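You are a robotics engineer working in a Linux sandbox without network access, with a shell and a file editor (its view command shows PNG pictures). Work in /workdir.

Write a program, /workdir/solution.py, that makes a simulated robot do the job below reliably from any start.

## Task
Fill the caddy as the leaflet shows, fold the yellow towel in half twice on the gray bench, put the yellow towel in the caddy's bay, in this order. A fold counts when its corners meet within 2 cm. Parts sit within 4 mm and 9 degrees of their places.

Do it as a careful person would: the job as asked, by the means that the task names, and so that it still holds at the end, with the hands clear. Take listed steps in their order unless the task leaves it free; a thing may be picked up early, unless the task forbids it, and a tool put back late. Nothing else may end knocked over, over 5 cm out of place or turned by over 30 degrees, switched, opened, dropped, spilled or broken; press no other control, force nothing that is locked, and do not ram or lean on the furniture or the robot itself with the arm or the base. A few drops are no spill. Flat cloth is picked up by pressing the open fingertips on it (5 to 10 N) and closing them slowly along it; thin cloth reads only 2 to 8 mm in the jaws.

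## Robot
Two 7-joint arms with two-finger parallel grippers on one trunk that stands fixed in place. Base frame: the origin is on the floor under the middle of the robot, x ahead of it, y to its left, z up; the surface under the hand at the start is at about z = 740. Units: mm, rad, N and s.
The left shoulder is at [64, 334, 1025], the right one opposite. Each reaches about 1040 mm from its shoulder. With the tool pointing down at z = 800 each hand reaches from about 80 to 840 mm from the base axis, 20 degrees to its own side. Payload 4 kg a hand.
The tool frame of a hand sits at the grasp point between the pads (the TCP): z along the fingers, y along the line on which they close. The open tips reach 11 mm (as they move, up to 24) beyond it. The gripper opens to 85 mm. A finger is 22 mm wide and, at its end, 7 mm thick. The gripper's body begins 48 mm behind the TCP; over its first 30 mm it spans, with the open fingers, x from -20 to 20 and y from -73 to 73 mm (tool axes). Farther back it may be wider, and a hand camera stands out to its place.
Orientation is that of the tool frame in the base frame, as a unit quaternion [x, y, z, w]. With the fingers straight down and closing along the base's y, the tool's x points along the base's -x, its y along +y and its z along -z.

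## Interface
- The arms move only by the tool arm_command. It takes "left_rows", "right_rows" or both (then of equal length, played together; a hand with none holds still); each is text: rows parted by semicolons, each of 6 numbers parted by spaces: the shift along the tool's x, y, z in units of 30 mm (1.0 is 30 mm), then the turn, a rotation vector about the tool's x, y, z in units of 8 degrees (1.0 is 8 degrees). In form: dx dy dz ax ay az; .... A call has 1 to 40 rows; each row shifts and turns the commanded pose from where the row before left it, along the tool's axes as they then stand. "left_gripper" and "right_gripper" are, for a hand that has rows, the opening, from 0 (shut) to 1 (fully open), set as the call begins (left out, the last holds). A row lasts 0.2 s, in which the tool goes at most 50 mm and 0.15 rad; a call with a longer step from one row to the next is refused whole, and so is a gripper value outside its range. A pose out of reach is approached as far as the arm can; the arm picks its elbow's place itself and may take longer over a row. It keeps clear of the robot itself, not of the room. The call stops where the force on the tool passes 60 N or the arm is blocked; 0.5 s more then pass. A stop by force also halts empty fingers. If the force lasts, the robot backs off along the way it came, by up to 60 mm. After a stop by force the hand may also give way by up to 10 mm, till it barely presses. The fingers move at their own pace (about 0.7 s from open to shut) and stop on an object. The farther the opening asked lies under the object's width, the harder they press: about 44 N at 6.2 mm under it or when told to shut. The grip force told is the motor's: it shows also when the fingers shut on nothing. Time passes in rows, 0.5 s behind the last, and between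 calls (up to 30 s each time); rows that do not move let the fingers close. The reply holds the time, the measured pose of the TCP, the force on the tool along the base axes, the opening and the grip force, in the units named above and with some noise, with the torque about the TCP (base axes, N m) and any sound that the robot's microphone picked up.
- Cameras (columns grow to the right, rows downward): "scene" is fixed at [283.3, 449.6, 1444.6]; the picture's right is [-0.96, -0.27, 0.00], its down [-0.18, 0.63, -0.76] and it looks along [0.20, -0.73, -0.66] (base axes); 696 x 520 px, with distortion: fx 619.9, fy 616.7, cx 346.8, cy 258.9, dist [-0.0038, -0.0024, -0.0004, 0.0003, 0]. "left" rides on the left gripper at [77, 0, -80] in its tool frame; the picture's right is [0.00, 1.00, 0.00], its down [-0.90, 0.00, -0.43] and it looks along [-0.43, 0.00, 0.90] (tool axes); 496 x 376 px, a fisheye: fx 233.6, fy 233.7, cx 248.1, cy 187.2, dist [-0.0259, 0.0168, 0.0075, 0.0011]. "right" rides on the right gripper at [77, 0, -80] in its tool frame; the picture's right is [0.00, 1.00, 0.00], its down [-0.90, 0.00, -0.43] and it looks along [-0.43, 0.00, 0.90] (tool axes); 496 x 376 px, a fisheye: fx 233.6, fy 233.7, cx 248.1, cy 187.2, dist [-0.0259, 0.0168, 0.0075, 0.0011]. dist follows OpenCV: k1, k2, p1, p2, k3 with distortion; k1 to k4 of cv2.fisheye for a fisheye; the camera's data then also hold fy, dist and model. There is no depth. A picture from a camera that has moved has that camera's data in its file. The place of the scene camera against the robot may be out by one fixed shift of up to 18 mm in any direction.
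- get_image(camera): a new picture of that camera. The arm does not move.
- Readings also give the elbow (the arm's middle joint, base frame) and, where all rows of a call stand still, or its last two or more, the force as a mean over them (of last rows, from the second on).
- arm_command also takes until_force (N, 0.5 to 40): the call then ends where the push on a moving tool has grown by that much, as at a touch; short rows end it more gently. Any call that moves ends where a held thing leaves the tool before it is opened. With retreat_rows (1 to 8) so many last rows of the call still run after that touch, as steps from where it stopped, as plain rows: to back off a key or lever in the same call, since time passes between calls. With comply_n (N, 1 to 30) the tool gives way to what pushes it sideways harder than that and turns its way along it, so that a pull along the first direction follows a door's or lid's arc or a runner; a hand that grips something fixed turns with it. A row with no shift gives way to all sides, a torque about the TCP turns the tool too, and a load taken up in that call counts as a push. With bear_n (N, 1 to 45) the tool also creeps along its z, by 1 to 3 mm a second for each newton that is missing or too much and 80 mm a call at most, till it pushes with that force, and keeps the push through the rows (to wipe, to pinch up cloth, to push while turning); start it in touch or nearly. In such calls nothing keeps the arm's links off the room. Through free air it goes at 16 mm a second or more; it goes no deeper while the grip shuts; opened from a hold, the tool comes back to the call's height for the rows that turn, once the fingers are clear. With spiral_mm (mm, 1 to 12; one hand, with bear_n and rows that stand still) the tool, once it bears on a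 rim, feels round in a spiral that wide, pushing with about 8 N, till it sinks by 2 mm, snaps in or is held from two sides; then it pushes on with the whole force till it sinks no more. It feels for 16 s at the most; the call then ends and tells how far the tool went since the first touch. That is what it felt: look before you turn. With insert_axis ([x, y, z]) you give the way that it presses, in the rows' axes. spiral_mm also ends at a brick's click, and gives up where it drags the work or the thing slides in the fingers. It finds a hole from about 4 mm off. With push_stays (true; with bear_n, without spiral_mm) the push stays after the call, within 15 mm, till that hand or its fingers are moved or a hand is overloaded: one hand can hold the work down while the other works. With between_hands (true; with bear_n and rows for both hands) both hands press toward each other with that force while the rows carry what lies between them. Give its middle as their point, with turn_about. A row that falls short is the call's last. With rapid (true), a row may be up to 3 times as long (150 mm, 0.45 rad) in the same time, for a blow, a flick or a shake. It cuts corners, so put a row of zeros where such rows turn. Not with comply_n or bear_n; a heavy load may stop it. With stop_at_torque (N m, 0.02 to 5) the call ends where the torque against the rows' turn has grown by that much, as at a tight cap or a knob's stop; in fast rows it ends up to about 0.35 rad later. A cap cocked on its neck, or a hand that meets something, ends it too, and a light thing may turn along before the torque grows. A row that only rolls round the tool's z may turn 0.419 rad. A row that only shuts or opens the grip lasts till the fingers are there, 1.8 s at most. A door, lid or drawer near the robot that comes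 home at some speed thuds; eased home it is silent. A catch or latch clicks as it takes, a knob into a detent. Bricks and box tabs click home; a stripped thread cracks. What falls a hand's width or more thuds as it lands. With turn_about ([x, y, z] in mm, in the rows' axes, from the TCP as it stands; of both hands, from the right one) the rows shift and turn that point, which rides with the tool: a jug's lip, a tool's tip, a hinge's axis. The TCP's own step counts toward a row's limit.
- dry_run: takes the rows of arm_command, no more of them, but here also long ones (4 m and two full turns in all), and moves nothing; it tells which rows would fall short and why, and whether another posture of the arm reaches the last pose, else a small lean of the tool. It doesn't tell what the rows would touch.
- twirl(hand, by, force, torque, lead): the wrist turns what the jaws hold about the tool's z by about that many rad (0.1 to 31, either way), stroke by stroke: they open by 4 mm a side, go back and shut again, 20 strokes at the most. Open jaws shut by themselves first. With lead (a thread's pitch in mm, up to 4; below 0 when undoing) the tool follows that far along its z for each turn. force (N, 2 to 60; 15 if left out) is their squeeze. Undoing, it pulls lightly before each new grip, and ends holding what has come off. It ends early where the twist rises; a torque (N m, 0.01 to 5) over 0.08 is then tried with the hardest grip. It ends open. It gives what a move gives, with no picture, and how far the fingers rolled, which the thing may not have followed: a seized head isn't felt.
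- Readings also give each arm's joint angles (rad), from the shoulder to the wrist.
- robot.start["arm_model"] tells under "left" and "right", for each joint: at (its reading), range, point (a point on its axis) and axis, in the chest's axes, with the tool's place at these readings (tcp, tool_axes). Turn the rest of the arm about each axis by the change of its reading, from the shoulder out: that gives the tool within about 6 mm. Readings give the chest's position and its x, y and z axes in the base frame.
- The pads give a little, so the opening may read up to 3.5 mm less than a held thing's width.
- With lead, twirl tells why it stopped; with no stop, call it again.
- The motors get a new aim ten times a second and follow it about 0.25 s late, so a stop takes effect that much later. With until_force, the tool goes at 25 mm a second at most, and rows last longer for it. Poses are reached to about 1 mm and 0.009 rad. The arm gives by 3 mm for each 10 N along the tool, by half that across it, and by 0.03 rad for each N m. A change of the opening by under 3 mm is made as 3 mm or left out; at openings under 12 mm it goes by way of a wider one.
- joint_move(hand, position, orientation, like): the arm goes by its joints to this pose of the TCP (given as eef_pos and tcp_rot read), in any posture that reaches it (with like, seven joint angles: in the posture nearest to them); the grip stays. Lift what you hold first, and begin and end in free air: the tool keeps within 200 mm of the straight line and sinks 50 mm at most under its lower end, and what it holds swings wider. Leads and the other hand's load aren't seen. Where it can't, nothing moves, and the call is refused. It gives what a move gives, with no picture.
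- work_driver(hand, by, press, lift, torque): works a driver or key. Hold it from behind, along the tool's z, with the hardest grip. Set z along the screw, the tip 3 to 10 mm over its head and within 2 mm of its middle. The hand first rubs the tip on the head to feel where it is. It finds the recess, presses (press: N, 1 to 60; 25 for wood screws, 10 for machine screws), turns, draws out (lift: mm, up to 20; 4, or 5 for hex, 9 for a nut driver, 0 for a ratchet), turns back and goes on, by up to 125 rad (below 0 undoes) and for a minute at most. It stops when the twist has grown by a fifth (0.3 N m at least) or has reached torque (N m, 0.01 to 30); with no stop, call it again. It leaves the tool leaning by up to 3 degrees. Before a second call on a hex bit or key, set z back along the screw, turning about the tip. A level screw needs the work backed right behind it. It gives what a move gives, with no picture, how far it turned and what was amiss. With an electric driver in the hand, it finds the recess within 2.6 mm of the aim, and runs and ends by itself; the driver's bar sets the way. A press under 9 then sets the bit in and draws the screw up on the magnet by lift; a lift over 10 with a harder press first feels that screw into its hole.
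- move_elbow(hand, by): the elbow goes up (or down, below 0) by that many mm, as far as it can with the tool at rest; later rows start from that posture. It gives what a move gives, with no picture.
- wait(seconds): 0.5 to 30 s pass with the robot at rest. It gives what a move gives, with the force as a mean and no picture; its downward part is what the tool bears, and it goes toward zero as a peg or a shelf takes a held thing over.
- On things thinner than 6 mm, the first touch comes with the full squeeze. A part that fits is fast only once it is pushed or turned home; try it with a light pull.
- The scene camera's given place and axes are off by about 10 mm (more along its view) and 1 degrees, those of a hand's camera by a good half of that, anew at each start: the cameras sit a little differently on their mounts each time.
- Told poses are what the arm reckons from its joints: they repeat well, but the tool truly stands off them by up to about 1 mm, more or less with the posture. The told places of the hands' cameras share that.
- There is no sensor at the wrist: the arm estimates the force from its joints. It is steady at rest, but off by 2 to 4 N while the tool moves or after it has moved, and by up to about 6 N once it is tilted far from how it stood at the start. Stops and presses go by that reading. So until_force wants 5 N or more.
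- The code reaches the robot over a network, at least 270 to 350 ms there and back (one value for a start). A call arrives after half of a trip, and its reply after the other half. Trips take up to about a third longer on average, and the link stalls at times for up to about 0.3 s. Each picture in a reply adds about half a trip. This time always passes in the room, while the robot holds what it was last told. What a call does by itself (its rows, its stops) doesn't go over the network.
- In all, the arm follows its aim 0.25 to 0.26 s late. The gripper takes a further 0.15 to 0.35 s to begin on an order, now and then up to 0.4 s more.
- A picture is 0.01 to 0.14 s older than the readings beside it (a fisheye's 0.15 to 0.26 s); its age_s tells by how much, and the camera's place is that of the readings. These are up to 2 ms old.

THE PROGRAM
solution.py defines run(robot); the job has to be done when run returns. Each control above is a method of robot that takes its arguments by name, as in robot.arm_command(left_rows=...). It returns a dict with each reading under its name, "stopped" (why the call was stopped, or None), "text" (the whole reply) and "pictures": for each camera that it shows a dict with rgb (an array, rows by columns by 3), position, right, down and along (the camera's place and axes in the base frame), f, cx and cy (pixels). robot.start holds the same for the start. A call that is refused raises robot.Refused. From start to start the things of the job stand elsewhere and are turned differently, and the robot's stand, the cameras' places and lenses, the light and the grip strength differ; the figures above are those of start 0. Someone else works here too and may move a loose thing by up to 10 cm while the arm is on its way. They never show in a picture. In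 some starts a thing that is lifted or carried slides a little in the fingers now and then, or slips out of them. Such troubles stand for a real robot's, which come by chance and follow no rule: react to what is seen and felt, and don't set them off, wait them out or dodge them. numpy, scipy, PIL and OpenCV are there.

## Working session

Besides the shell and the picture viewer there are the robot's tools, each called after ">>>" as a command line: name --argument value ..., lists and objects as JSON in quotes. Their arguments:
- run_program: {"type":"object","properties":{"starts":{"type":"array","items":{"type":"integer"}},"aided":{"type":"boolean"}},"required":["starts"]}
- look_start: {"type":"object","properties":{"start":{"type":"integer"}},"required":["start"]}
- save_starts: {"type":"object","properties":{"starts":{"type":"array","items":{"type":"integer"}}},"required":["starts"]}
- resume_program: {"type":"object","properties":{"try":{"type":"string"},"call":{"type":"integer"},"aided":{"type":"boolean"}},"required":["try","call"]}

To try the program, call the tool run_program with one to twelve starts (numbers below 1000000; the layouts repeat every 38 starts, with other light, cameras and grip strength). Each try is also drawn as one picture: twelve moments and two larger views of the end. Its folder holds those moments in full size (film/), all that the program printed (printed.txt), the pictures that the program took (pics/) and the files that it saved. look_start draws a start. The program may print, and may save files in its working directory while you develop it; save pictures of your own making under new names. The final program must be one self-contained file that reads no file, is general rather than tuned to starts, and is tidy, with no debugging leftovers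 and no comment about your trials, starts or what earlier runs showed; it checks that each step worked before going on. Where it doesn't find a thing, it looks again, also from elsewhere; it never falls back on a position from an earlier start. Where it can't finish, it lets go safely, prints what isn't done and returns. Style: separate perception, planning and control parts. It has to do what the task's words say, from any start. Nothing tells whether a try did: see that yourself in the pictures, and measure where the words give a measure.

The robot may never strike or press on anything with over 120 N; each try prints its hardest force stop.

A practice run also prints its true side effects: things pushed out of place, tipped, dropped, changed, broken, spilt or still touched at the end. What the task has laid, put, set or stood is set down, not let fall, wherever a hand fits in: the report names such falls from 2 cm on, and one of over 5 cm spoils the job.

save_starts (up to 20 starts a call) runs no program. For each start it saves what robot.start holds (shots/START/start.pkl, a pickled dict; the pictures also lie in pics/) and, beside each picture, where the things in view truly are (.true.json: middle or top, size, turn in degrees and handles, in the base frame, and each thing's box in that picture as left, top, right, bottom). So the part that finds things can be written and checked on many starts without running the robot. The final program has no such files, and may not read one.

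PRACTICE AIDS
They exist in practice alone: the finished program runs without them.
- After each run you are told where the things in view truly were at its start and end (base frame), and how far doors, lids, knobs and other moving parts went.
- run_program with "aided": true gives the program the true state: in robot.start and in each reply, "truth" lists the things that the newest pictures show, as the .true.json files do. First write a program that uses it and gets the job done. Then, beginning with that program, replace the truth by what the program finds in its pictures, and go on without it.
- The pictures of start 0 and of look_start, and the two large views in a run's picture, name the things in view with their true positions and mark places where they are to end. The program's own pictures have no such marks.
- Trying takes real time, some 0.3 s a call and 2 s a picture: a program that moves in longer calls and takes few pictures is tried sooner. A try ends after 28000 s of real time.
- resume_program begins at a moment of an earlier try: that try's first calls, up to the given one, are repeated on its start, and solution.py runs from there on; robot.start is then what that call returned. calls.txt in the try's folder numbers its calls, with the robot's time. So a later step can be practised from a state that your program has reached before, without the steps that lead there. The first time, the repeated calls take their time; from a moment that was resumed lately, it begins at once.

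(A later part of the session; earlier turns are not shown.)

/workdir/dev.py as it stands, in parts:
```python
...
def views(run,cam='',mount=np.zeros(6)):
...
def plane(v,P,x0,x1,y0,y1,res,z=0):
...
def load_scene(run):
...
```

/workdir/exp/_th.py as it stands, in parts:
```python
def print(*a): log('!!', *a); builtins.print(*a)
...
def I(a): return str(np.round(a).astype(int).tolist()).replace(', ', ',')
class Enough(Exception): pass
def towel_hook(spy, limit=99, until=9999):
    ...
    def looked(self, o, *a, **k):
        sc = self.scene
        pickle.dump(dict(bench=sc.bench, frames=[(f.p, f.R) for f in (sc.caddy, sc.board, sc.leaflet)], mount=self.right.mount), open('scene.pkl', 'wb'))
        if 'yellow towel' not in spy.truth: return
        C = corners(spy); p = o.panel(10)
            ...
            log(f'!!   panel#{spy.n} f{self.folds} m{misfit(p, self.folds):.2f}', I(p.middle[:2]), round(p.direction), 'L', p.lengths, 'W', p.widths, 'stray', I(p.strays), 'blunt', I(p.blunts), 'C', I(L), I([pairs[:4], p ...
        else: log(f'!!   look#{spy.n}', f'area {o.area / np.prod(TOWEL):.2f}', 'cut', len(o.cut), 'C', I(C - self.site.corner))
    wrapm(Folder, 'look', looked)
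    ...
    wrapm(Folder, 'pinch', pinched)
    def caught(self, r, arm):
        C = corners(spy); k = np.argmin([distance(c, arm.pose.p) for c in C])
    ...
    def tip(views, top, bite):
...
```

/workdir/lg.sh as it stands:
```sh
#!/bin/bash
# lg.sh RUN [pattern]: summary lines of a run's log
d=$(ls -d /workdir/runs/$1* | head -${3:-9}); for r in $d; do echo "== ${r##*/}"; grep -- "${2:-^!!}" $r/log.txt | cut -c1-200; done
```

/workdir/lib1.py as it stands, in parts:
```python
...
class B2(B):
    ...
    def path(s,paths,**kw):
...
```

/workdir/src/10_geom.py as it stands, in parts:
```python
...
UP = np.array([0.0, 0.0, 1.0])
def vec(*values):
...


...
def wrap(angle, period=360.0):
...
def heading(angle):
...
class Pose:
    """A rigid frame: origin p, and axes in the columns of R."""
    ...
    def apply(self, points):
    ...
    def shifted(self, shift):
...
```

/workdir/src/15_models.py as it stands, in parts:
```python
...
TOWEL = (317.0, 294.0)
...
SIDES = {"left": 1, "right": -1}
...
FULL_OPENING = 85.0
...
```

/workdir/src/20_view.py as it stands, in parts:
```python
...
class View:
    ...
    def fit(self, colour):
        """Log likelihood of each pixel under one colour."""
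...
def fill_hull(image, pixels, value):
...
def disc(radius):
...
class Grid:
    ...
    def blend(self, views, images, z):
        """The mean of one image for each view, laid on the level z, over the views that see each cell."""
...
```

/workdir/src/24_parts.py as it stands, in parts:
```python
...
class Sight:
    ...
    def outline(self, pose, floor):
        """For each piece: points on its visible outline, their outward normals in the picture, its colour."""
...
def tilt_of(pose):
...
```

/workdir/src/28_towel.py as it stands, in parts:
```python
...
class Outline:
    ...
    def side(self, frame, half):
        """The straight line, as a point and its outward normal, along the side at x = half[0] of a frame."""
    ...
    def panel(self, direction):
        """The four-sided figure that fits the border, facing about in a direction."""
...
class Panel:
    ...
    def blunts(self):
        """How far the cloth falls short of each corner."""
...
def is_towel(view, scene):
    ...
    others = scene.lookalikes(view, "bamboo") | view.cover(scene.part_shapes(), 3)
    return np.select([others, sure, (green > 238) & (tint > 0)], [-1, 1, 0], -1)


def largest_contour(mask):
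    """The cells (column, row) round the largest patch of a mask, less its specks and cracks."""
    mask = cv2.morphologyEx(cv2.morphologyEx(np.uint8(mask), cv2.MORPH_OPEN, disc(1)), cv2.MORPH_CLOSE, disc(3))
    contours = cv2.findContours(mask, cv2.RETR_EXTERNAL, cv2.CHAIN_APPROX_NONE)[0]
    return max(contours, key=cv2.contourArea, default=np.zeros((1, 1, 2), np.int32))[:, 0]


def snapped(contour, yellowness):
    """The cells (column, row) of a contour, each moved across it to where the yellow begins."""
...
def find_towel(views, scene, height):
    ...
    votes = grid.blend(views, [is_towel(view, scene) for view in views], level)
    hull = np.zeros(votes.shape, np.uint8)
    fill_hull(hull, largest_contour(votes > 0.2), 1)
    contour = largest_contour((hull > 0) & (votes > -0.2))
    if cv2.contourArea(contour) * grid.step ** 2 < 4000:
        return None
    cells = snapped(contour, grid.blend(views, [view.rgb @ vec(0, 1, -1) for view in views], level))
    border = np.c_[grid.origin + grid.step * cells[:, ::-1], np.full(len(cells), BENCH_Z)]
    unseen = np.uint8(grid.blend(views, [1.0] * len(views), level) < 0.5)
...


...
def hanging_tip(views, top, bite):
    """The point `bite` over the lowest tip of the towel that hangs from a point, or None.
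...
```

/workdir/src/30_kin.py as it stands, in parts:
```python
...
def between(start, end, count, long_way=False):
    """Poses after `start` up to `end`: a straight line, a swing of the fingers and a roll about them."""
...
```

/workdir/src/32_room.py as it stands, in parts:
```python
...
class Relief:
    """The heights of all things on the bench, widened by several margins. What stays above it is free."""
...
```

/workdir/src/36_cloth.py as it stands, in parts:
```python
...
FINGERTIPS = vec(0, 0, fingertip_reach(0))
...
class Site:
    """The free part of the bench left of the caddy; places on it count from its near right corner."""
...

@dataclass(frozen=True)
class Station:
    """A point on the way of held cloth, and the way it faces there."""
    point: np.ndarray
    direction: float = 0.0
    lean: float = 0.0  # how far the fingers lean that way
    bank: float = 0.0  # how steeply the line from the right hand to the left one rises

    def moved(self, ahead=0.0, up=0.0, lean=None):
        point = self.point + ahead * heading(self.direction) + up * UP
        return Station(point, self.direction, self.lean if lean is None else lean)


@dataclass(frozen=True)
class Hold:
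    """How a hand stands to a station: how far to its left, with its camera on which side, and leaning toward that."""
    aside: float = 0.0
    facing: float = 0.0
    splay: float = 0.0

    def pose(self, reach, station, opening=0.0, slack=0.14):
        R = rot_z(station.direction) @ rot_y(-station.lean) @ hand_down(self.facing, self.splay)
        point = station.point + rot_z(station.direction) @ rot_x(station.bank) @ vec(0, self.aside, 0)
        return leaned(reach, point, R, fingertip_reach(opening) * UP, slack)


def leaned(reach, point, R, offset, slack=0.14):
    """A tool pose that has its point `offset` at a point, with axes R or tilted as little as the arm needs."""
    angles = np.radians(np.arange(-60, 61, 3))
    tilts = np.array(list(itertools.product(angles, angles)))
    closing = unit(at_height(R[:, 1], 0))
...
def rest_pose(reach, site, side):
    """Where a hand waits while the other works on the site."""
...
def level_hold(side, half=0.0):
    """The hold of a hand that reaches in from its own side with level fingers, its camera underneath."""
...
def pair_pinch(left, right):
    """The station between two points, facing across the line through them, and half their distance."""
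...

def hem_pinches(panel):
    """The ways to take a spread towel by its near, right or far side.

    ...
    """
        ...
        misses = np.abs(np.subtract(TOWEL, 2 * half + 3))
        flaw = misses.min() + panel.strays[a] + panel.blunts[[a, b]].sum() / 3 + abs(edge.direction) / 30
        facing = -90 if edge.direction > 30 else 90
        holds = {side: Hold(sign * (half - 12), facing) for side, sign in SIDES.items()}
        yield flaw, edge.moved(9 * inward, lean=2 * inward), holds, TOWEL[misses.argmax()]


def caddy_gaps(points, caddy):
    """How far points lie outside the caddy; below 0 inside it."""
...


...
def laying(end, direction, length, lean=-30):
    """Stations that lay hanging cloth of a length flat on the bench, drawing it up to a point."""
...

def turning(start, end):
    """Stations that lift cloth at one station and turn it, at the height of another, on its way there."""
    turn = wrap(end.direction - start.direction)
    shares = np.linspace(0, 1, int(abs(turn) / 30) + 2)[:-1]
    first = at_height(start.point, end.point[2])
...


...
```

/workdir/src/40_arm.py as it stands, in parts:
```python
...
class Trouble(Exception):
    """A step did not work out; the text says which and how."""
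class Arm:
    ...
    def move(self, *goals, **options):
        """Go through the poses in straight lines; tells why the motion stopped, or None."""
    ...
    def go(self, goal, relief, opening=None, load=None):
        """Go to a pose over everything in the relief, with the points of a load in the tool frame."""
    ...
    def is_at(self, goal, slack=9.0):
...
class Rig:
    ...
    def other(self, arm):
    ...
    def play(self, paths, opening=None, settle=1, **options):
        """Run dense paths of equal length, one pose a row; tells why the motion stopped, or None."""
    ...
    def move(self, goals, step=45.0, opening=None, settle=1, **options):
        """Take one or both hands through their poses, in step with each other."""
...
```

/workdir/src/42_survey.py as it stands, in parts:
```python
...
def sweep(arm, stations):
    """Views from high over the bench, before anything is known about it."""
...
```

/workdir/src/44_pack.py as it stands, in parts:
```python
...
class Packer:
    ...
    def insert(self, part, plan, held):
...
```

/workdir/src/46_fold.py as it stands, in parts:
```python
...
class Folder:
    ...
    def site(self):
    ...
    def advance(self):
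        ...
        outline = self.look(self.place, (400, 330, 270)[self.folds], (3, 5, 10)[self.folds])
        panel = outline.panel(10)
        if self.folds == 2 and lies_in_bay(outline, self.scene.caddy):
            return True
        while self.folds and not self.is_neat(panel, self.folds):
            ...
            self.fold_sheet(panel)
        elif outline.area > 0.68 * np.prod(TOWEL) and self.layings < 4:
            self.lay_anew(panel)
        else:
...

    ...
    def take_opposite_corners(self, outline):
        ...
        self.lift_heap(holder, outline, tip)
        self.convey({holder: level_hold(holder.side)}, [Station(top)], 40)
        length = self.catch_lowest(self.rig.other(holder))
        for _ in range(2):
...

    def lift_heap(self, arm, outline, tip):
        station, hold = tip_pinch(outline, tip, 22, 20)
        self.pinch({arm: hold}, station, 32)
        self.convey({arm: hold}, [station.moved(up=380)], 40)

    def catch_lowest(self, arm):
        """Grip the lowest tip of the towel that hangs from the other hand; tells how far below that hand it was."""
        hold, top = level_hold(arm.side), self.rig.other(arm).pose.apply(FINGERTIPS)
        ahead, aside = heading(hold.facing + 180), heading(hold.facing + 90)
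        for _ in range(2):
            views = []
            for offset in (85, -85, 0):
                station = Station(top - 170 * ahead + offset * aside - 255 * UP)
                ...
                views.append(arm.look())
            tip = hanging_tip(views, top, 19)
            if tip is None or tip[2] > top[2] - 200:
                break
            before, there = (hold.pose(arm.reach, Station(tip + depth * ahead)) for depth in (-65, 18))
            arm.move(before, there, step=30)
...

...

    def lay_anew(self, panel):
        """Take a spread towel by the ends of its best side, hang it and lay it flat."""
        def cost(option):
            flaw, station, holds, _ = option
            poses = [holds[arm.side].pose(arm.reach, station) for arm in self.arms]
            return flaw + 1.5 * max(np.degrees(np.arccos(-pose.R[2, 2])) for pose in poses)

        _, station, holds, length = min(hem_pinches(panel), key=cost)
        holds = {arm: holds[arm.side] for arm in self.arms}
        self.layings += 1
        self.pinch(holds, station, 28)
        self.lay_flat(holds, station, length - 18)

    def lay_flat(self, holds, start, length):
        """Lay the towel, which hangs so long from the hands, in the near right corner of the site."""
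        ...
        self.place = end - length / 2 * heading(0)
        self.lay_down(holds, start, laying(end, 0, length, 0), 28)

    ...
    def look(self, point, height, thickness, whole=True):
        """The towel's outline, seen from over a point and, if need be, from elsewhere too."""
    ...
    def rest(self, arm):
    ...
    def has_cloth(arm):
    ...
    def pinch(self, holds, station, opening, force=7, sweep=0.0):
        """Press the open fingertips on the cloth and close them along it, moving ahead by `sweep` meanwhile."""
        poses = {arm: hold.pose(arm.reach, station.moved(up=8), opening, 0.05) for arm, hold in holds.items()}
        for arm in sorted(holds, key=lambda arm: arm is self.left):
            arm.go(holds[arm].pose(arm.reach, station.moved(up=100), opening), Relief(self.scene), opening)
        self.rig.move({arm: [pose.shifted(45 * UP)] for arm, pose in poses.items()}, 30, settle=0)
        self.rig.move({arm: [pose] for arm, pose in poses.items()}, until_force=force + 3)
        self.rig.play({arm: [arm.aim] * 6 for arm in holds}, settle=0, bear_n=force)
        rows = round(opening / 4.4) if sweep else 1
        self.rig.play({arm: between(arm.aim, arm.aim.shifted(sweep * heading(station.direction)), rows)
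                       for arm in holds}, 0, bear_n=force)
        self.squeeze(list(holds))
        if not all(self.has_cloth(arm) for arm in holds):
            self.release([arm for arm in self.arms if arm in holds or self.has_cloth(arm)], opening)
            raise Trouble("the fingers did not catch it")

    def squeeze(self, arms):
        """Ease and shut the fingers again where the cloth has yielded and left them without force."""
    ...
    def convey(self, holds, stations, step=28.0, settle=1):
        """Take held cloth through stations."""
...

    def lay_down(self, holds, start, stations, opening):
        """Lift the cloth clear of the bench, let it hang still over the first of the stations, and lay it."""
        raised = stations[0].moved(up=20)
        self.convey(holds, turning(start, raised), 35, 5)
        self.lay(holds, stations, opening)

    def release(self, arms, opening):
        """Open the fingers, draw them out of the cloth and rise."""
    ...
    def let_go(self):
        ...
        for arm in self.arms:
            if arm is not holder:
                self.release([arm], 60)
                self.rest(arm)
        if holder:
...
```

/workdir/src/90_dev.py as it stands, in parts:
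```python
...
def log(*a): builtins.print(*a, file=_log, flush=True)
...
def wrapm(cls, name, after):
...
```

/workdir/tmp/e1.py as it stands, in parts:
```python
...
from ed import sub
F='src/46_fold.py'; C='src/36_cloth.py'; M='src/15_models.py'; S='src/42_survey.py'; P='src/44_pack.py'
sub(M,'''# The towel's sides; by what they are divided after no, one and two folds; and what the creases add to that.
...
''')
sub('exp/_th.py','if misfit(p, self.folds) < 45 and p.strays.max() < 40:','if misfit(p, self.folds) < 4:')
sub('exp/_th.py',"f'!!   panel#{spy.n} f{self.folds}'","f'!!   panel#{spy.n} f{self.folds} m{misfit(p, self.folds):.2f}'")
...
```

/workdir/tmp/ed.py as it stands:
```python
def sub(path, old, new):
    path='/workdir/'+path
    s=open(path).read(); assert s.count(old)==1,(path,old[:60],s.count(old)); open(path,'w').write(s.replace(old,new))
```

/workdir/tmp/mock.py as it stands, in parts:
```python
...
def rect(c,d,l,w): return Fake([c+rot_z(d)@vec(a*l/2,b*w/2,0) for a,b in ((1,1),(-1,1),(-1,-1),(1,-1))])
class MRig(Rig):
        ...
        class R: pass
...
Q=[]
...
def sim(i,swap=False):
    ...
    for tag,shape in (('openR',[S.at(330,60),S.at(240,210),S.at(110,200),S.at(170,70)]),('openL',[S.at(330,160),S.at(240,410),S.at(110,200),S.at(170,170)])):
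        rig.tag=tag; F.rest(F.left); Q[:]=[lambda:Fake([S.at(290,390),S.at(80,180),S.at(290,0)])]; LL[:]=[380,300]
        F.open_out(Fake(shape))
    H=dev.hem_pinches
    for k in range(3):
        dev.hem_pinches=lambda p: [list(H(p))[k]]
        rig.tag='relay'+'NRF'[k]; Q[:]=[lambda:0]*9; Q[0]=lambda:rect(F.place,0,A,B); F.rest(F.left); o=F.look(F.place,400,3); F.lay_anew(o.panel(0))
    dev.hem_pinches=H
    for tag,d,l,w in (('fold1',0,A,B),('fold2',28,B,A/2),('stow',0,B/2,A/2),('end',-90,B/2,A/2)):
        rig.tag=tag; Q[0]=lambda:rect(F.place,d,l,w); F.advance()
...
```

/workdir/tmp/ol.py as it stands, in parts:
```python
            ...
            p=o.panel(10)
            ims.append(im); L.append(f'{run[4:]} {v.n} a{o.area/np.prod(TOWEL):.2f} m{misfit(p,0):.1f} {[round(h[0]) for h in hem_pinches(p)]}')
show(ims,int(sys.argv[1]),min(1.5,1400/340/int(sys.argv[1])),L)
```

View /workdir/tmp/m.png

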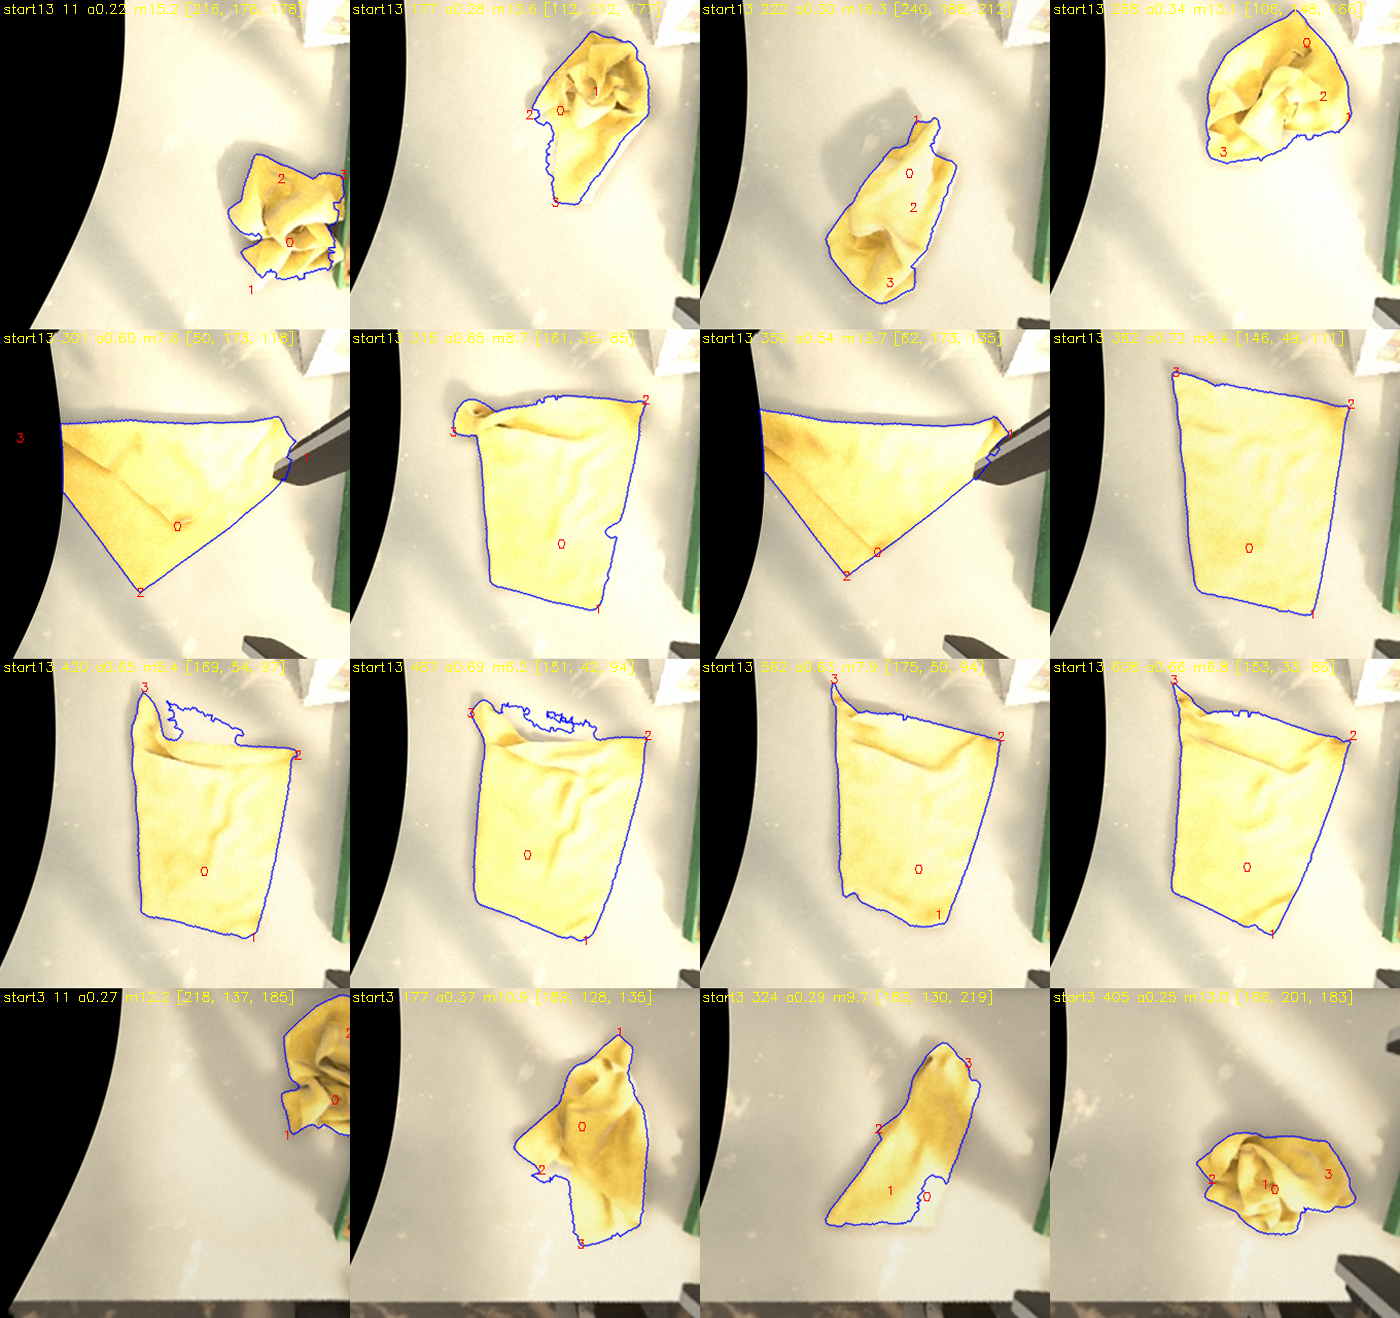

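```bash
cd /workdir && python3 - <<'E'
import sys; sys.path.insert(0,'tmp')
from ed import sub
sub('src/28_towel.py','(green > 238) & (tint > 0)]','(green > 232) & (tint > -6)]')
sub('src/28_towel.py','''    hull = np.zeros(votes.shape, np.uint8)
    fill_hull(hull, largest_contour(votes > 0.2), 1)
    contour = largest_contour((hull > 0) & (votes > -0.2))
    if cv2.contourArea(contour) * grid.step ** 2 < 4000:
        return None
    cells = snapped(contour, grid.blend(views, [view.rgb @ vec(0, 1, -1) for view in views], level))
''','''    green, blue = (grid.blend(views, [view.rgb[..., k] for view in views], level) for k in (1, 2))
    seeds = np.int32(np.select([votes > 0.5, votes < -0.5], [2, 1], 0))
    edges = cv2.GaussianBlur(cv2.merge([green, blue, 2 * (green - blue)]), (0, 0), 1)
    contour = largest_contour(cv2.watershed(np.uint8(np.clip(edges, 0, 255)), seeds) == 2)
    if cv2.contourArea(contour) * grid.step ** 2 < 4000:
        return None
    cells = snapped(contour, green - blue)
''')
E
python3 tmp/ol.py 4 045_start13:301,315,350,362,420,467,562,608,11,177,222,268 045_start3:11,177,324,405
```

```text
(no output)
```

View /workdir/tmp/m.png

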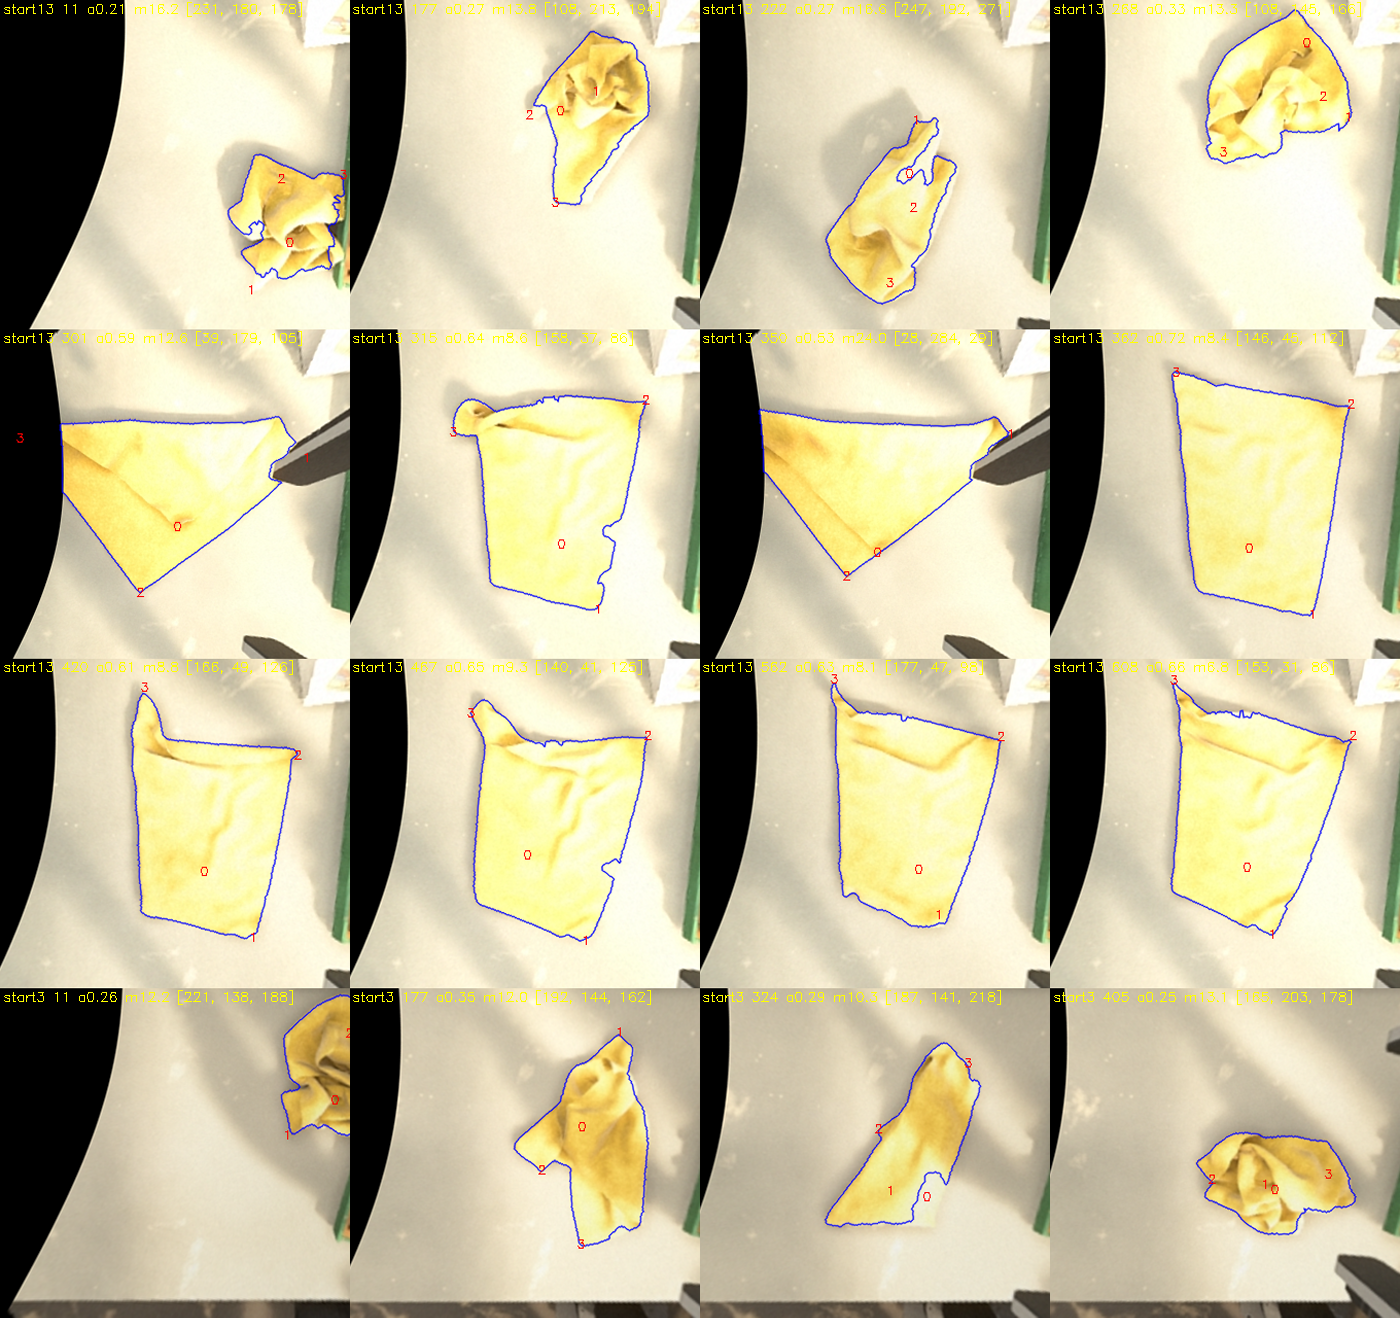

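```bash
cd /workdir && cat > tmp/gl3.py <<'E'
import sys; sys.path.insert(0,'/workdir')
from dev import *
np.set_printoptions(precision=0,linewidth=200)
for run,n,px,py in (('045_start3',324,(925-700)/1.029,(1205-988)/1.029),('045_start13',315,(612-350)/1.029,(530-329)/1.029),('045_start13',467,(610-350)/1.029,(866-658)/1.029)):
    sc,m=load_scene(run); S=Site(sc); v=[v for v in views(run,'right',m) if v.n==n][0]
    im=cv2.GaussianBlur(plane(v,Pose(S.corner),-30,450,-70,440,1.5,3).astype(np.float32),(0,0),0.7)
    _, green, blue = cv2.split(cv2.GaussianBlur(v.rgb, (0, 0), 0.7)); print('usual',np.median((green-blue)[(v.fit("bench") > 3) & (v.clear > 0)]))
    row=im[int(py),int(px)-20:int(px)+22:2]; print(row.T); print(row[:,1]-row[:,2])
E
python3 tmp/gl3.py
```

```text
usual 24.37114
[[240. 240. 240. 240. 240. 240. 239. 240. 240. 239. 238. 239. 238. 238. 239. 237. 237. 236. 235. 236. 237.]
 [239. 239. 238. 238. 238. 236. 237. 238. 239. 238. 237. 238. 237. 237. 237. 236. 234. 228. 225. 227. 228.]
 [177. 184. 187. 190. 195. 202. 208. 214. 217. 215. 212. 211. 209. 208. 206. 202. 199. 197. 196. 199. 203.]]
[61. 55. 51. 48. 42. 34. 29. 25. 21. 23. 24. 27. 29. 29. 31. 34. 35. 32. 29. 28. 25.]
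usual 28.67836
[[254. 254. 254. 252. 253. 252. 254. 255. 253. 253. 255. 254. 254. 254. 253. 253. 254. 255. 255. 255. 253.]
 [254. 254. 254. 254. 254. 252. 254. 254. 253. 252. 255. 255. 254. 254. 253. 253. 254. 255. 255. 254. 253.]
 [202. 204. 205. 205. 206. 207. 219. 224. 225. 224. 229. 227. 225. 226. 230. 234. 239. 241. 243. 244. 243.]]
[52. 50. 49. 49. 48. 46. 35. 30. 29. 27. 25. 28. 29. 28. 23. 18. 15. 14. 12. 11. 10.]
usual 28.492264
[[254. 254. 254. 254. 254. 254. 254. 253. 253. 254. 253. 254. 255. 253. 254. 253. 254. 255. 255. 255. 252.]
 [254. 254. 254. 255. 254. 255. 255. 254. 253. 254. 252. 254. 255. 253. 254. 253. 254. 254. 255. 254. 252.]
 [197. 199. 200. 200. 201. 201. 205. 212. 214. 218. 215. 218. 221. 220. 228. 231. 233. 234. 238. 238. 238.]]
[57. 55. 54. 55. 53. 54. 50. 43. 39. 36. 37. 36. 34. 33. 26. 22. 21. 20. 17. 16. 14.]
```

```bash
cd /workdir && python3 - <<'E'
import sys; sys.path.insert(0,'tmp')
from ed import sub
sub('src/28_towel.py','''    """The cells (column, row) round the largest patch of a mask, less its specks and cracks."""
    mask = cv2.morphologyEx(cv2.morphologyEx(np.uint8(mask), cv2.MORPH_OPEN, disc(1)), cv2.MORPH_CLOSE, disc(3))
    contours''','''    """The cells (column, row) round the largest patch of a mask."""
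    contours''')
sub('src/28_towel.py','''    contour = largest_contour(cv2.watershed(np.uint8(np.clip(edges, 0, 255)), seeds) == 2)
''','''    cloth = np.uint8(cv2.watershed(np.uint8(np.clip(edges, 0, 255)), seeds) == 2)
    cloth = cv2.morphologyEx(cv2.morphologyEx(cloth, cv2.MORPH_OPEN, disc(1)), cv2.MORPH_CLOSE, disc(3))
    contour = largest_contour(cloth | (cv2.morphologyEx(cloth, cv2.MORPH_CLOSE, disc(30)) & (green > 228)))
''')
E
python3 tmp/ol.py 4 045_start13:315,420,467,608,222 045_start3:324,564,577 043_start8:190,191,192,193,194,195,196,197,198,199,200,201,202,203,204,205,206,207,208,209,210,211,212,213,214,215,216,217,218,219,220,221,222,223,224,225,226,227,228,229,230,231,232,233 2>&1 | tail -3; ./lg.sh 043_start8
```

```text
== 043_start8
!!   panel#2 f0 [577,97] -4 L [289.1 291.8] W [304.6 315. ] stray [6,2,3,4] blunt [0,2,3,2] C [[-144,-156,7],[149,-149,1],[135,152,25],[-144,159,2]] [280,293,302,316]
!! STEP fold_sheet #2 t467.0
!!   pinch l w2.5 at[193,310] corner 119 r w7.6 at[174,29] corner 123
!!   panel#17 f1 [596,45] 26 L [314.2 314.9] W [149.8 130. ] stray [4,5,7,4] blunt [6,2,4,3] C [[-158,58,9],[-159,64,6],[157,73,1],[156,67,4]] [7,7]
!! STEP fold_strip #17 t506.7
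!!   pinch l w4.4 at[182,164] corner 123 r w4.0 at[232,67] corner 175
!!   panel#30 f2 [552,43] 1 L [156.2 160.1] W [145.3 144.5] stray [3,7,7,3] blunt [4,3,10,2] C [[-79,66,14],[-76,70,9],[-76,72,4],[-66,73,1]] [20]
!! STEP stow #30 t546.3
!!   pinch r w7.2 at[165,117] corner 99
!!   panel#41 f2 [715,-318] -1 L [148.9 154.2] W [121.  146.1] stray [4,9,9,4] blunt [4,4,13,1] C [[72,62,21],[75,59,18],[78,60,12],[75,59,9]] [13]
!! DONE 13 [[116,78,21],[119,76,18],[122,77,12],[119,76,9]]
```

View /workdir/tmp/m.png

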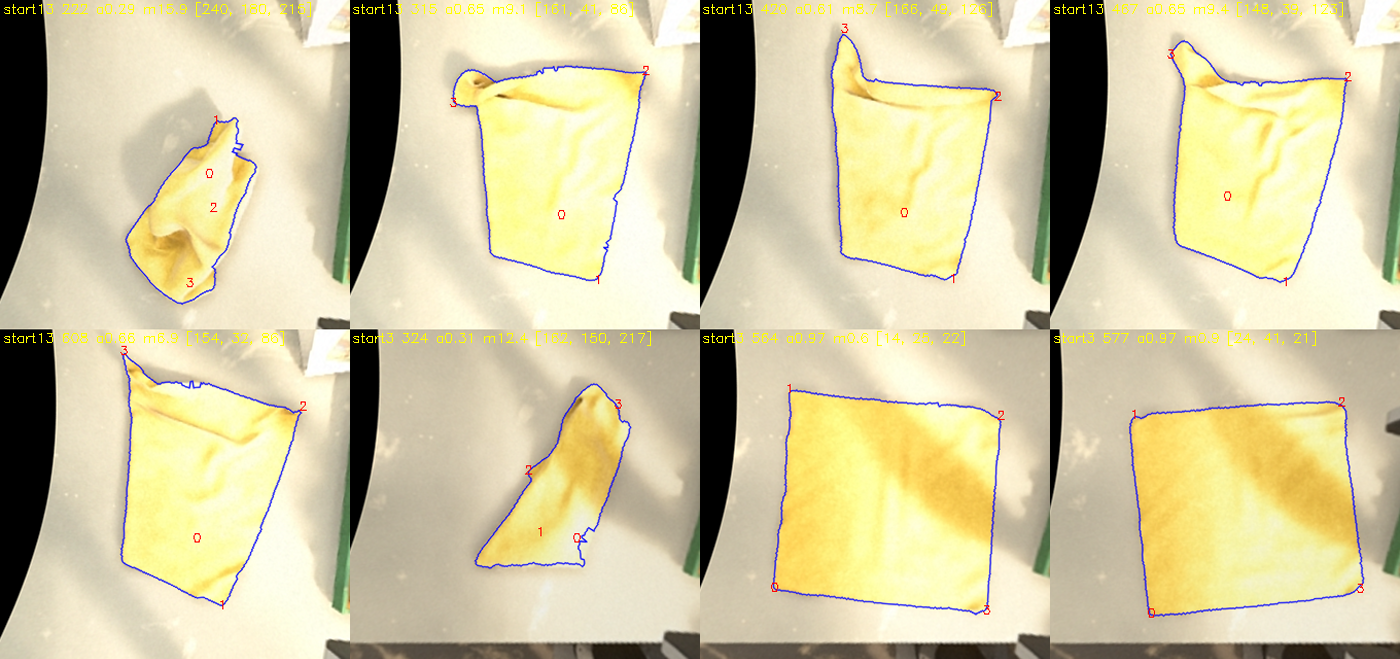

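```bash
cd /workdir && python3 - <<'E'
import sys; sys.path.insert(0,'tmp')
from ed import sub
F='src/46_fold.py'
sub(F,'''        elif outline.area > 0.68 * np.prod(TOWEL) and self.layings < 4:
''','''        elif outline.area > 0.56 * np.prod(TOWEL) and self.layings < 5 and min(hem_pinches(panel))[0] < 70:
''')
sub(F,'''        self.convey({holder: level_hold(holder.side)}, [Station(top)], 40)
        length = self.catch_lowest''','''        length = self.catch_lowest''')
sub(F,'''        self.pinch({arm: hold}, station, 32)
''','''        self.pinch({arm: hold}, station, 40)
''')
sub(F,'''        hold, top = level_hold(arm.side), self.rig.other(arm).pose.apply(FINGERTIPS)
        ahead, aside = heading(hold.facing + 180), heading(hold.facing + 90)
        for _ in range(2):
            views = []
''','''        holder, hold, top = self.rig.other(arm), level_hold(arm.side), self.site.overhead
        ahead, aside = heading(hold.facing + 180), heading(hold.facing + 90)
        for turn, bite in ((0, 19), (55, 19), (28, 30)):
            self.convey({holder: level_hold(holder.side)}, [Station(top, turn * SIDES[holder.side])], 40, 4)
            views = []
''')
sub(F,'tip = hanging_tip(views, top, 19)','tip = hanging_tip(views, top, bite)')
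sub(F,'''            if tip is None or tip[2] > top[2] - 200:
                break
''','''            if tip is None or tip[2] > top[2] - 200:
                continue
''')
sub(F,'''        """Press the open fingertips on the cloth and close them along it, moving ahead by `sweep` meanwhile."""
        poses = {arm: hold.pose(arm.reach, station.moved(up=8), opening, 0.05) for arm, hold in holds.items()}
        for arm in sorted(holds, key=lambda arm: arm is self.left):
            arm.go(holds[arm].pose(arm.reach, station.moved(up=100), opening), Relief(self.scene), opening)
        self.rig.move({arm: [pose.shifted(45 * UP)] for arm, pose in poses.items()}, 30, settle=0)
        self.rig.move({arm: [pose] for arm, pose in poses.items()}, until_force=force + 3)
        self.rig.play({arm: [arm.aim] * 6 for arm in holds}, settle=0, bear_n=force)
        rows = round(opening / 4.4) if sweep else 1
        self.rig.play({arm: between(arm.aim, arm.aim.shifted(sweep * heading(station.direction)), rows)
                       for arm in holds}, 0, bear_n=force)
        self.squeeze(list(holds))
        if not all(self.has_cloth(arm) for arm in holds):
            self.release([arm for arm in self.arms if arm in holds or self.has_cloth(arm)], opening)
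            raise Trouble("the fingers did not catch it")
''','''        """Pinch the cloth at a station; a hand that misses it tries again with its fingers wider apart."""
        for arm in sorted(holds, key=lambda arm: arm is self.left):
            arm.go(holds[arm].pose(arm.reach, station.moved(up=100), opening), Relief(self.scene), opening)
        for width in np.minimum(opening + vec(0, 16, 32), FULL_OPENING):
            self.gather({arm: hold.pose(arm.reach, station.moved(up=8), width, 0.05) for arm, hold in holds.items()},
                        width, force, sweep * heading(station.direction))
            holds = {arm: hold for arm, hold in holds.items() if not self.has_cloth(arm)}
            if not holds:
                return
            self.rig.move({arm: [arm.pose.shifted(15 * UP)] for arm in holds}, 8, settle=0)
        self.release([arm for arm in self.arms if arm in holds or self.has_cloth(arm)], opening)
        raise Trouble("the fingers did not catch it")

    def gather(self, poses, opening, force, sweep):
        """Press the open fingertips on the cloth and close them along it, shifting by `sweep` meanwhile."""
        self.rig.move({arm: [pose.shifted(45 * UP)] for arm, pose in poses.items()}, 30, opening, 0)
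        self.rig.move({arm: [pose] for arm, pose in poses.items()}, until_force=force + 3)
        self.rig.play({arm: [arm.aim] * 6 for arm in poses}, settle=0, bear_n=force)
        rows = round(opening / 4.4) if sweep.any() else 1
        self.rig.play({arm: between(arm.aim, arm.aim.shifted(sweep), rows) for arm in poses}, 0, bear_n=force)
        self.squeeze(list(poses))
''')
sub(F,'''            self.rig.move({arm: [arm.pose.shifted(15 * UP)] for arm in holds}, 8, settle=0)
''','')
sub(F,'''            if arm is not holder:
                self.release([arm], 60)
''','''            if arm is not holder and not arm.is_at(rest_pose(arm.reach, self.site, arm.side)):
                self.release([arm], 60)
''')
C='src/36_cloth.py'
sub(C,'''panel.blunts[[a, b]].sum() / 3 + abs(edge.direction) / 30
''','''panel.blunts[[a, b]].sum() / 3 + abs(edge.direction) / 30
        flaw += 20 * (b == 0)  # the far side was last held, and may be a crease
''')
E
grep -n "top" src/46_fold.py | head -20
```

```text
96:        tip, top = heap_tip(outline, self.scene), self.site.overhead
105:                middle = top - length / 2 * UP
118:        holder, hold, top = self.rig.other(arm), level_hold(arm.side), self.site.overhead
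121:            self.convey({holder: level_hold(holder.side)}, [Station(top, turn * SIDES[holder.side])], 40, 4)
124:                station = Station(top - 170 * ahead + offset * aside - 255 * UP)
127:            tip = hanging_tip(views, top, bite)
128:            if tip is None or tip[2] > top[2] - 200:
135:                return distance(top, arm.pose.apply(FINGERTIPS))
140:        """Bring the lower hand to the top, and let the towel hang from it alone; tells that hand."""
141:        sign, top, half = SIDES[holder.side], self.site.overhead, min(length / 2 - 10, 150)
143:                    wheeling(top - length / 2 * UP, top + rot_x(-58 * sign) @ vec(0, sign * half, 0),
262:        stopped = self.rig.move(paths, step, settle=settle)
263:        if stopped or not all(arm.is_at(path[-1]) for arm, path in paths.items()):
264:            raise Trouble(f"the hands did not get it to its place: {stopped or 'out of reach'}")
```

```bash
cd /workdir && python3 - <<'E'
import sys; sys.path.insert(0,'tmp')
from ed import sub
F='src/46_fold.py'
sub(F,'''        panel = outline.panel(10)
        if self.folds == 2 and lies''','''        panel = outline.panel(10)
        hem = best_hem(panel, {arm.side: arm.reach for arm in self.arms})
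        if self.folds == 2 and lies''')
sub(F,'''and self.layings < 5 and min(hem_pinches(panel))[0] < 70:
            self.lay_anew(panel)''','''and hem.flaw < 70 and self.layings < 5:
            self.lay_anew(hem)''')
sub(F,'''    def lay_anew(self, panel):
        """Take a spread towel by the ends of its best side, hang it and lay it flat."""
        def cost(option):
            flaw, station, holds, _ = option
            poses = [holds[arm.side].pose(arm.reach, station) for arm in self.arms]
            return flaw + 1.5 * max(np.degrees(np.arccos(-pose.R[2, 2])) for pose in poses)

        _, station, holds, length = min(hem_pinches(panel), key=cost)
        holds = {arm: holds[arm.side] for arm in self.arms}
        self.layings += 1
        self.pinch(holds, station, 28)
        self.lay_flat(holds, station, length - 18)
''','''    def lay_anew(self, hem):
        """Take a spread towel by the ends of a side, hang it and lay it flat."""
        holds = {arm: hem.holds[arm.side] for arm in self.arms}
        self.layings += 1
        self.pinch(holds, hem.station, 28)
        self.lay_flat(holds, hem.station, hem.depth - 18)
''')
C='src/36_cloth.py'
s=open(C).read(); a=s.index('def hem_pinches'); b=s.index('def caddy_gaps')
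s=s[:a]+'''@dataclass
class Hem:
    """A side of a spread towel: how little it looks like a true edge, how to take it, and the towel's size from it."""
    flaw: float
    station: Station
    holds: dict
    depth: float


def hems(panel):
    """Its near, right and far sides. The last was held when it was laid, and is often a crease."""
    for a, b, inward, doubt in ((1, 2, 1, 0), (2, 3, 1, 3), (3, 0, -1, 20)):
        edge, half = pair_pinch(*panel.tips[[a, b][::inward]])
        misses = np.abs(np.subtract(TOWEL, 2 * half + 3))
        flaw = misses.min() + panel.strays[a] + panel.blunts[[a, b]].sum() / 3 + doubt
        facing = -90 if edge.direction > 30 else 90
        holds = {side: Hold(sign * (half - 12), facing) for side, sign in SIDES.items()}
        yield Hem(flaw, edge.moved(9 * inward, lean=2 * inward), holds, TOWEL[misses.argmax()])


def best_hem(panel, reaches):
    """The soundest side that both hands can take with their fingers well upright."""
    def cost(hem):
        poses = [hem.holds[side].pose(reach, hem.station) for side, reach in reaches.items()]
        return hem.flaw + 1.5 * max(180 - tilt_of(pose) for pose in poses)

    return min(hems(panel), key=cost)


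'''+s[b:]
open(C,'w').write(s)
sub('exp/_th.py','''    def caught(''','''    wrapm(Folder, 'gather', lambda self, r, poses, op, *a: all(self.has_cloth(arm) for arm in poses) or log(f'!!   MISS#{spy.n} op{op}', *[f'{arm.side[0]} w{arm.width} lean{180 - tilt_of(arm.pose):.0f}' for arm in poses]))
    def caught(''')
sub('exp/_th.py',"""'cut', len(o.cut), 'C',""","""'cut', len(o.cut), 'flaws', I([h.flaw for h in hems(p)]), 'C',""")
sub('tmp/ol.py','[round(h[0]) for h in hem_pinches(p)]','[round(h.flaw) for h in hems(p)]')
sub('tmp/mock.py','''    H=dev.hem_pinches
    for k in range(3):
        dev.hem_pinches=lambda p: [list(H(p))[k]]
        rig.tag='relay'+'NRF'[k]; Q[:]=[lambda:0]*9; Q[0]=lambda:rect(F.place,0,A,B); F.rest(F.left); o=F.look(F.place,400,3); F.lay_anew(o.panel(0))
    dev.hem_pinches=H
''','''    for k in range(3):
        rig.tag='relay'+'NRF'[k]; Q[:]=[lambda:0]*9; Q[0]=lambda:rect(F.place,0,A,B); F.rest(F.left); o=F.look(F.place,400,3); F.lay_anew(list(hems(o.panel(0)))[k])
''')
sub('tmp/mock.py','''LL[:]=[380,300]''','''LL[:]=[380,100,100,300,100]''')
E
python3 tmp/mock.py 3,21,8,13,20,29,5,22 2>&1 | cut -c1-260
```

```text
3 [345.  83.] fetch 0.14/189/0 openR 0.04/65/2 openL 0.04/65/2 relayN 0.18/145/2 relayR 0.01/67/5 relayF 0.07/145/5 fold1 0.15/45/0 fold2 0.14/46/8 stow 0.14/112/0 end 0.94/534/0 [30, 124, 127, 30, 35, 38, 29, 33, 34, 4]
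21 [395.  68.] fetch 0.15/185/0 openR 0.06/77/4 openL 0.06/77/4 relayN 0.15/145/2 relayR 0.06/49/10 relayF 0.03/145/10 fold1 0.15/43/0 fold2 0.14/47/9 stow 0.07/113/3 end 0.76/529/0 
  CLEAR relayR convey 4 24 [438.  -51.  933.4] [ 0.  0. -1.] [705.2 -52.1 933. ] [ 0.1  0.  -1. ]
8 [395. -70.] fetch 0.15/183/0 openR 0.17/101/2 openL 0.17/101/2 relayN 0.17/145/2 relayR 0.15/7/2 relayF 0.12/143/2 fold1 0.18/88/0 fold2 0.14/45/8 stow 0.26/103/0 end 0.51/550/0 
13 [280.  25.] fetch 0.14/164/0 openR 0.13/80/2 openL 0.13/80/2 relayN 0.10/145/2 relayR 0.14/66/2 relayF 0.15/134/2 fold1 0.14/70/0 fold2 0.19/45/8 stow 0.27/97/0 end 0.82/532/0 
20 [280. -70.] fetch 0.15/180/0 openR 0.18/106/2 openL 0.18/106/2 relayN 0.09/145/2 relayR 0.16/27/2 relayF 0.22/134/2 fold1 0.17/116/0 fold2 0.22/45/8 stow 0.43/97/0 end 0.77/550/0 
  CLEAR relayR convey 6 23 [388.  -90.3 998.1] [ 0.  0. -1.] [656.3 -91.2 998. ] [ 0.1  0.  -1. ]
29 [ 345. -109.] fetch 0.16/176/0 openR 0.21/116/2 openL 0.21/116/2 relayN 0.33/145/2 relayR 0.16/2/2 relayF 0.19/134/2 fold1 0.14/111/0 fold2 0.14/45/8 stow 0.22/103/0 end 0.88/550/0 
5 [280. -70.] fetch 0.15/180/0 openR 0.18/106/2 openL 0.18/106/2 relayN 0.09/145/2 relayR 0.17/27/2 relayF 0.22/134/2 fold1 0.17/116/0 fold2 0.22/45/8 stow 0.43/97/0 end 0.77/550/0 
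  SLACK openR convey catch_lowest right 2 4 [ 502.1   44.8 1397.1] [ 0.8  0.6 -0.1] -140 [ 0.7 -0.1  0.   1.7 -3.1 -0.  -0.1]
REGROUP right openR
  SLACK openL convey catch_lowest right 2 4 [ 502.1   44.8 1397.1] [ 0.8  0.6 -0.1] -140 [ 0.7 -0.1  0.   1.7 -3.1 -0.  -0.1]
REGROUP right openL
22 [295. -60.] fetch 0.18/182/0 openR -1.90/101/2 openL -1.90/101/2 relayN 0.13/145/2 relayR 0.16/23/2 relayF 0.20/134/2 fold1 0.17/110/0 fold2 0.26/45/8 stow 0.37/97/0 end 0.92/547/0 
```

```bash
cd /workdir && python3 - <<'E'
import sys; sys.path.insert(0,'tmp')
from ed import sub
F='src/46_fold.py'
sub(F,'((0, 19), (55, 19), (28, 30))','((0, 19), (-45, 19), (15, 30))')
sub(F,'''        self.lay_down(holds, start, laying(end, 0, length, 0), 28)''','''        self.lay_down(holds, start, laying(end, 0, length, 0), 28, 0.3)''')
sub(F,'''    def lay_down(self, holds, start, stations, opening):''','''    def lay_down(self, holds, start, stations, opening, early=0.0):''')
sub(F,'turning(start, raised), 35, 5)','turning(start, raised, early), 35, 5)')
C='src/36_cloth.py'
sub(C,'''def turning(start, end):
    """Stations that lift cloth at one station and turn it, at the height of another, on its way there."""
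    turn = wrap(end.direction - start.direction)
    shares = np.linspace(0, 1,''','''def turning(start, end, early):
    """Stations that lift cloth at one station and turn it on its way to another; the share `early` while it rises."""
    turn = wrap(end.direction - start.direction)
    shares = np.linspace(early, 1,''')
sub('tmp/mock.py','''LL[:]=[380,100,100,300,100]''','''LL[:]=[380,100,100,300,100,100]''')
E
python3 tmp/mock.py 3,21,8,13,20,29,22 2>&1 | cut -c1-260
```

```text
  SLACK openR convey catch_lowest left 11 12 [ 515.1  219.2 1412.1] [ 0.2 -0.7 -0.7] 19 [-0.2  0.5  0.   0.3 -0.9  2.1 -0.7]
  SLACK openL convey catch_lowest left 11 12 [ 515.1  219.2 1412.1] [ 0.2 -0.7 -0.7] 19 [-0.2  0.5  0.   0.3 -0.9  2.1 -0.7]
3 [345.  83.] fetch 0.14/189/0 openR -0.05/65/2 openL -0.05/65/2 relayN 0.18/145/2 relayR 0.01/67/5 relayF 0.07/145/5 fold1 0.15/45/0 fold2 0.14/46/8 stow 0.14/112/0 end 0.94/534/0 [30, 135, 138, 30, 34, 37, 29, 33, 34, 4]
  SLACK openR convey catch_lowest left 11 12 [ 515.1  204.6 1412.1] [ 0.2 -0.7 -0.7] 19 [-0.2  0.5  0.   0.3 -0.9  2.1 -0.7]
  SLACK openL convey catch_lowest left 11 12 [ 515.1  204.6 1412.1] [ 0.2 -0.7 -0.7] 19 [-0.2  0.5  0.   0.3 -0.9  2.1 -0.7]
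21 [395.  68.] fetch 0.15/185/0 openR -0.02/77/4 openL -0.02/77/4 relayN 0.15/145/2 relayR 0.06/49/10 relayF 0.03/145/10 fold1 0.15/43/0 fold2 0.14/47/9 stow 0.07/113/3 end 0.76/529/0 
8 [395. -70.] fetch 0.15/183/0 openR 0.05/101/2 openL 0.05/101/2 relayN 0.17/145/2 relayR 0.16/14/2 relayF 0.12/143/2 fold1 0.18/88/0 fold2 0.14/45/8 stow 0.26/103/0 end 0.51/550/0 
13 [280.  25.] fetch 0.14/164/0 openR 0.05/80/2 openL 0.05/80/2 relayN 0.10/145/2 relayR 0.14/66/2 relayF 0.41/134/2 fold1 0.14/70/0 fold2 0.19/45/8 stow 0.27/97/0 end 0.82/532/0 
20 [280. -70.] fetch 0.15/180/0 openR 0.05/118/2 openL 0.05/118/2 relayN 0.09/145/2 relayR 0.16/59/2 relayF 0.44/134/2 fold1 0.17/116/0 fold2 0.22/45/8 stow 0.43/97/0 end 0.77/550/0 
29 [ 345. -109.] fetch 0.16/176/0 openR 0.12/117/2 openL 0.12/117/2 relayN 0.33/145/2 relayR 0.36/25/2 relayF 0.45/134/2 fold1 0.14/111/0 fold2 0.14/45/8 stow 0.22/103/0 end 0.88/550/0 
22 [295. -60.] fetch 0.18/182/0 openR 0.04/113/2 openL 0.04/113/2 relayN 0.13/145/2 relayR 0.19/53/2 relayF 0.45/134/2 fold1 0.17/110/0 fold2 0.26/45/8 stow 0.37/97/0 end 0.92/547/0 
```

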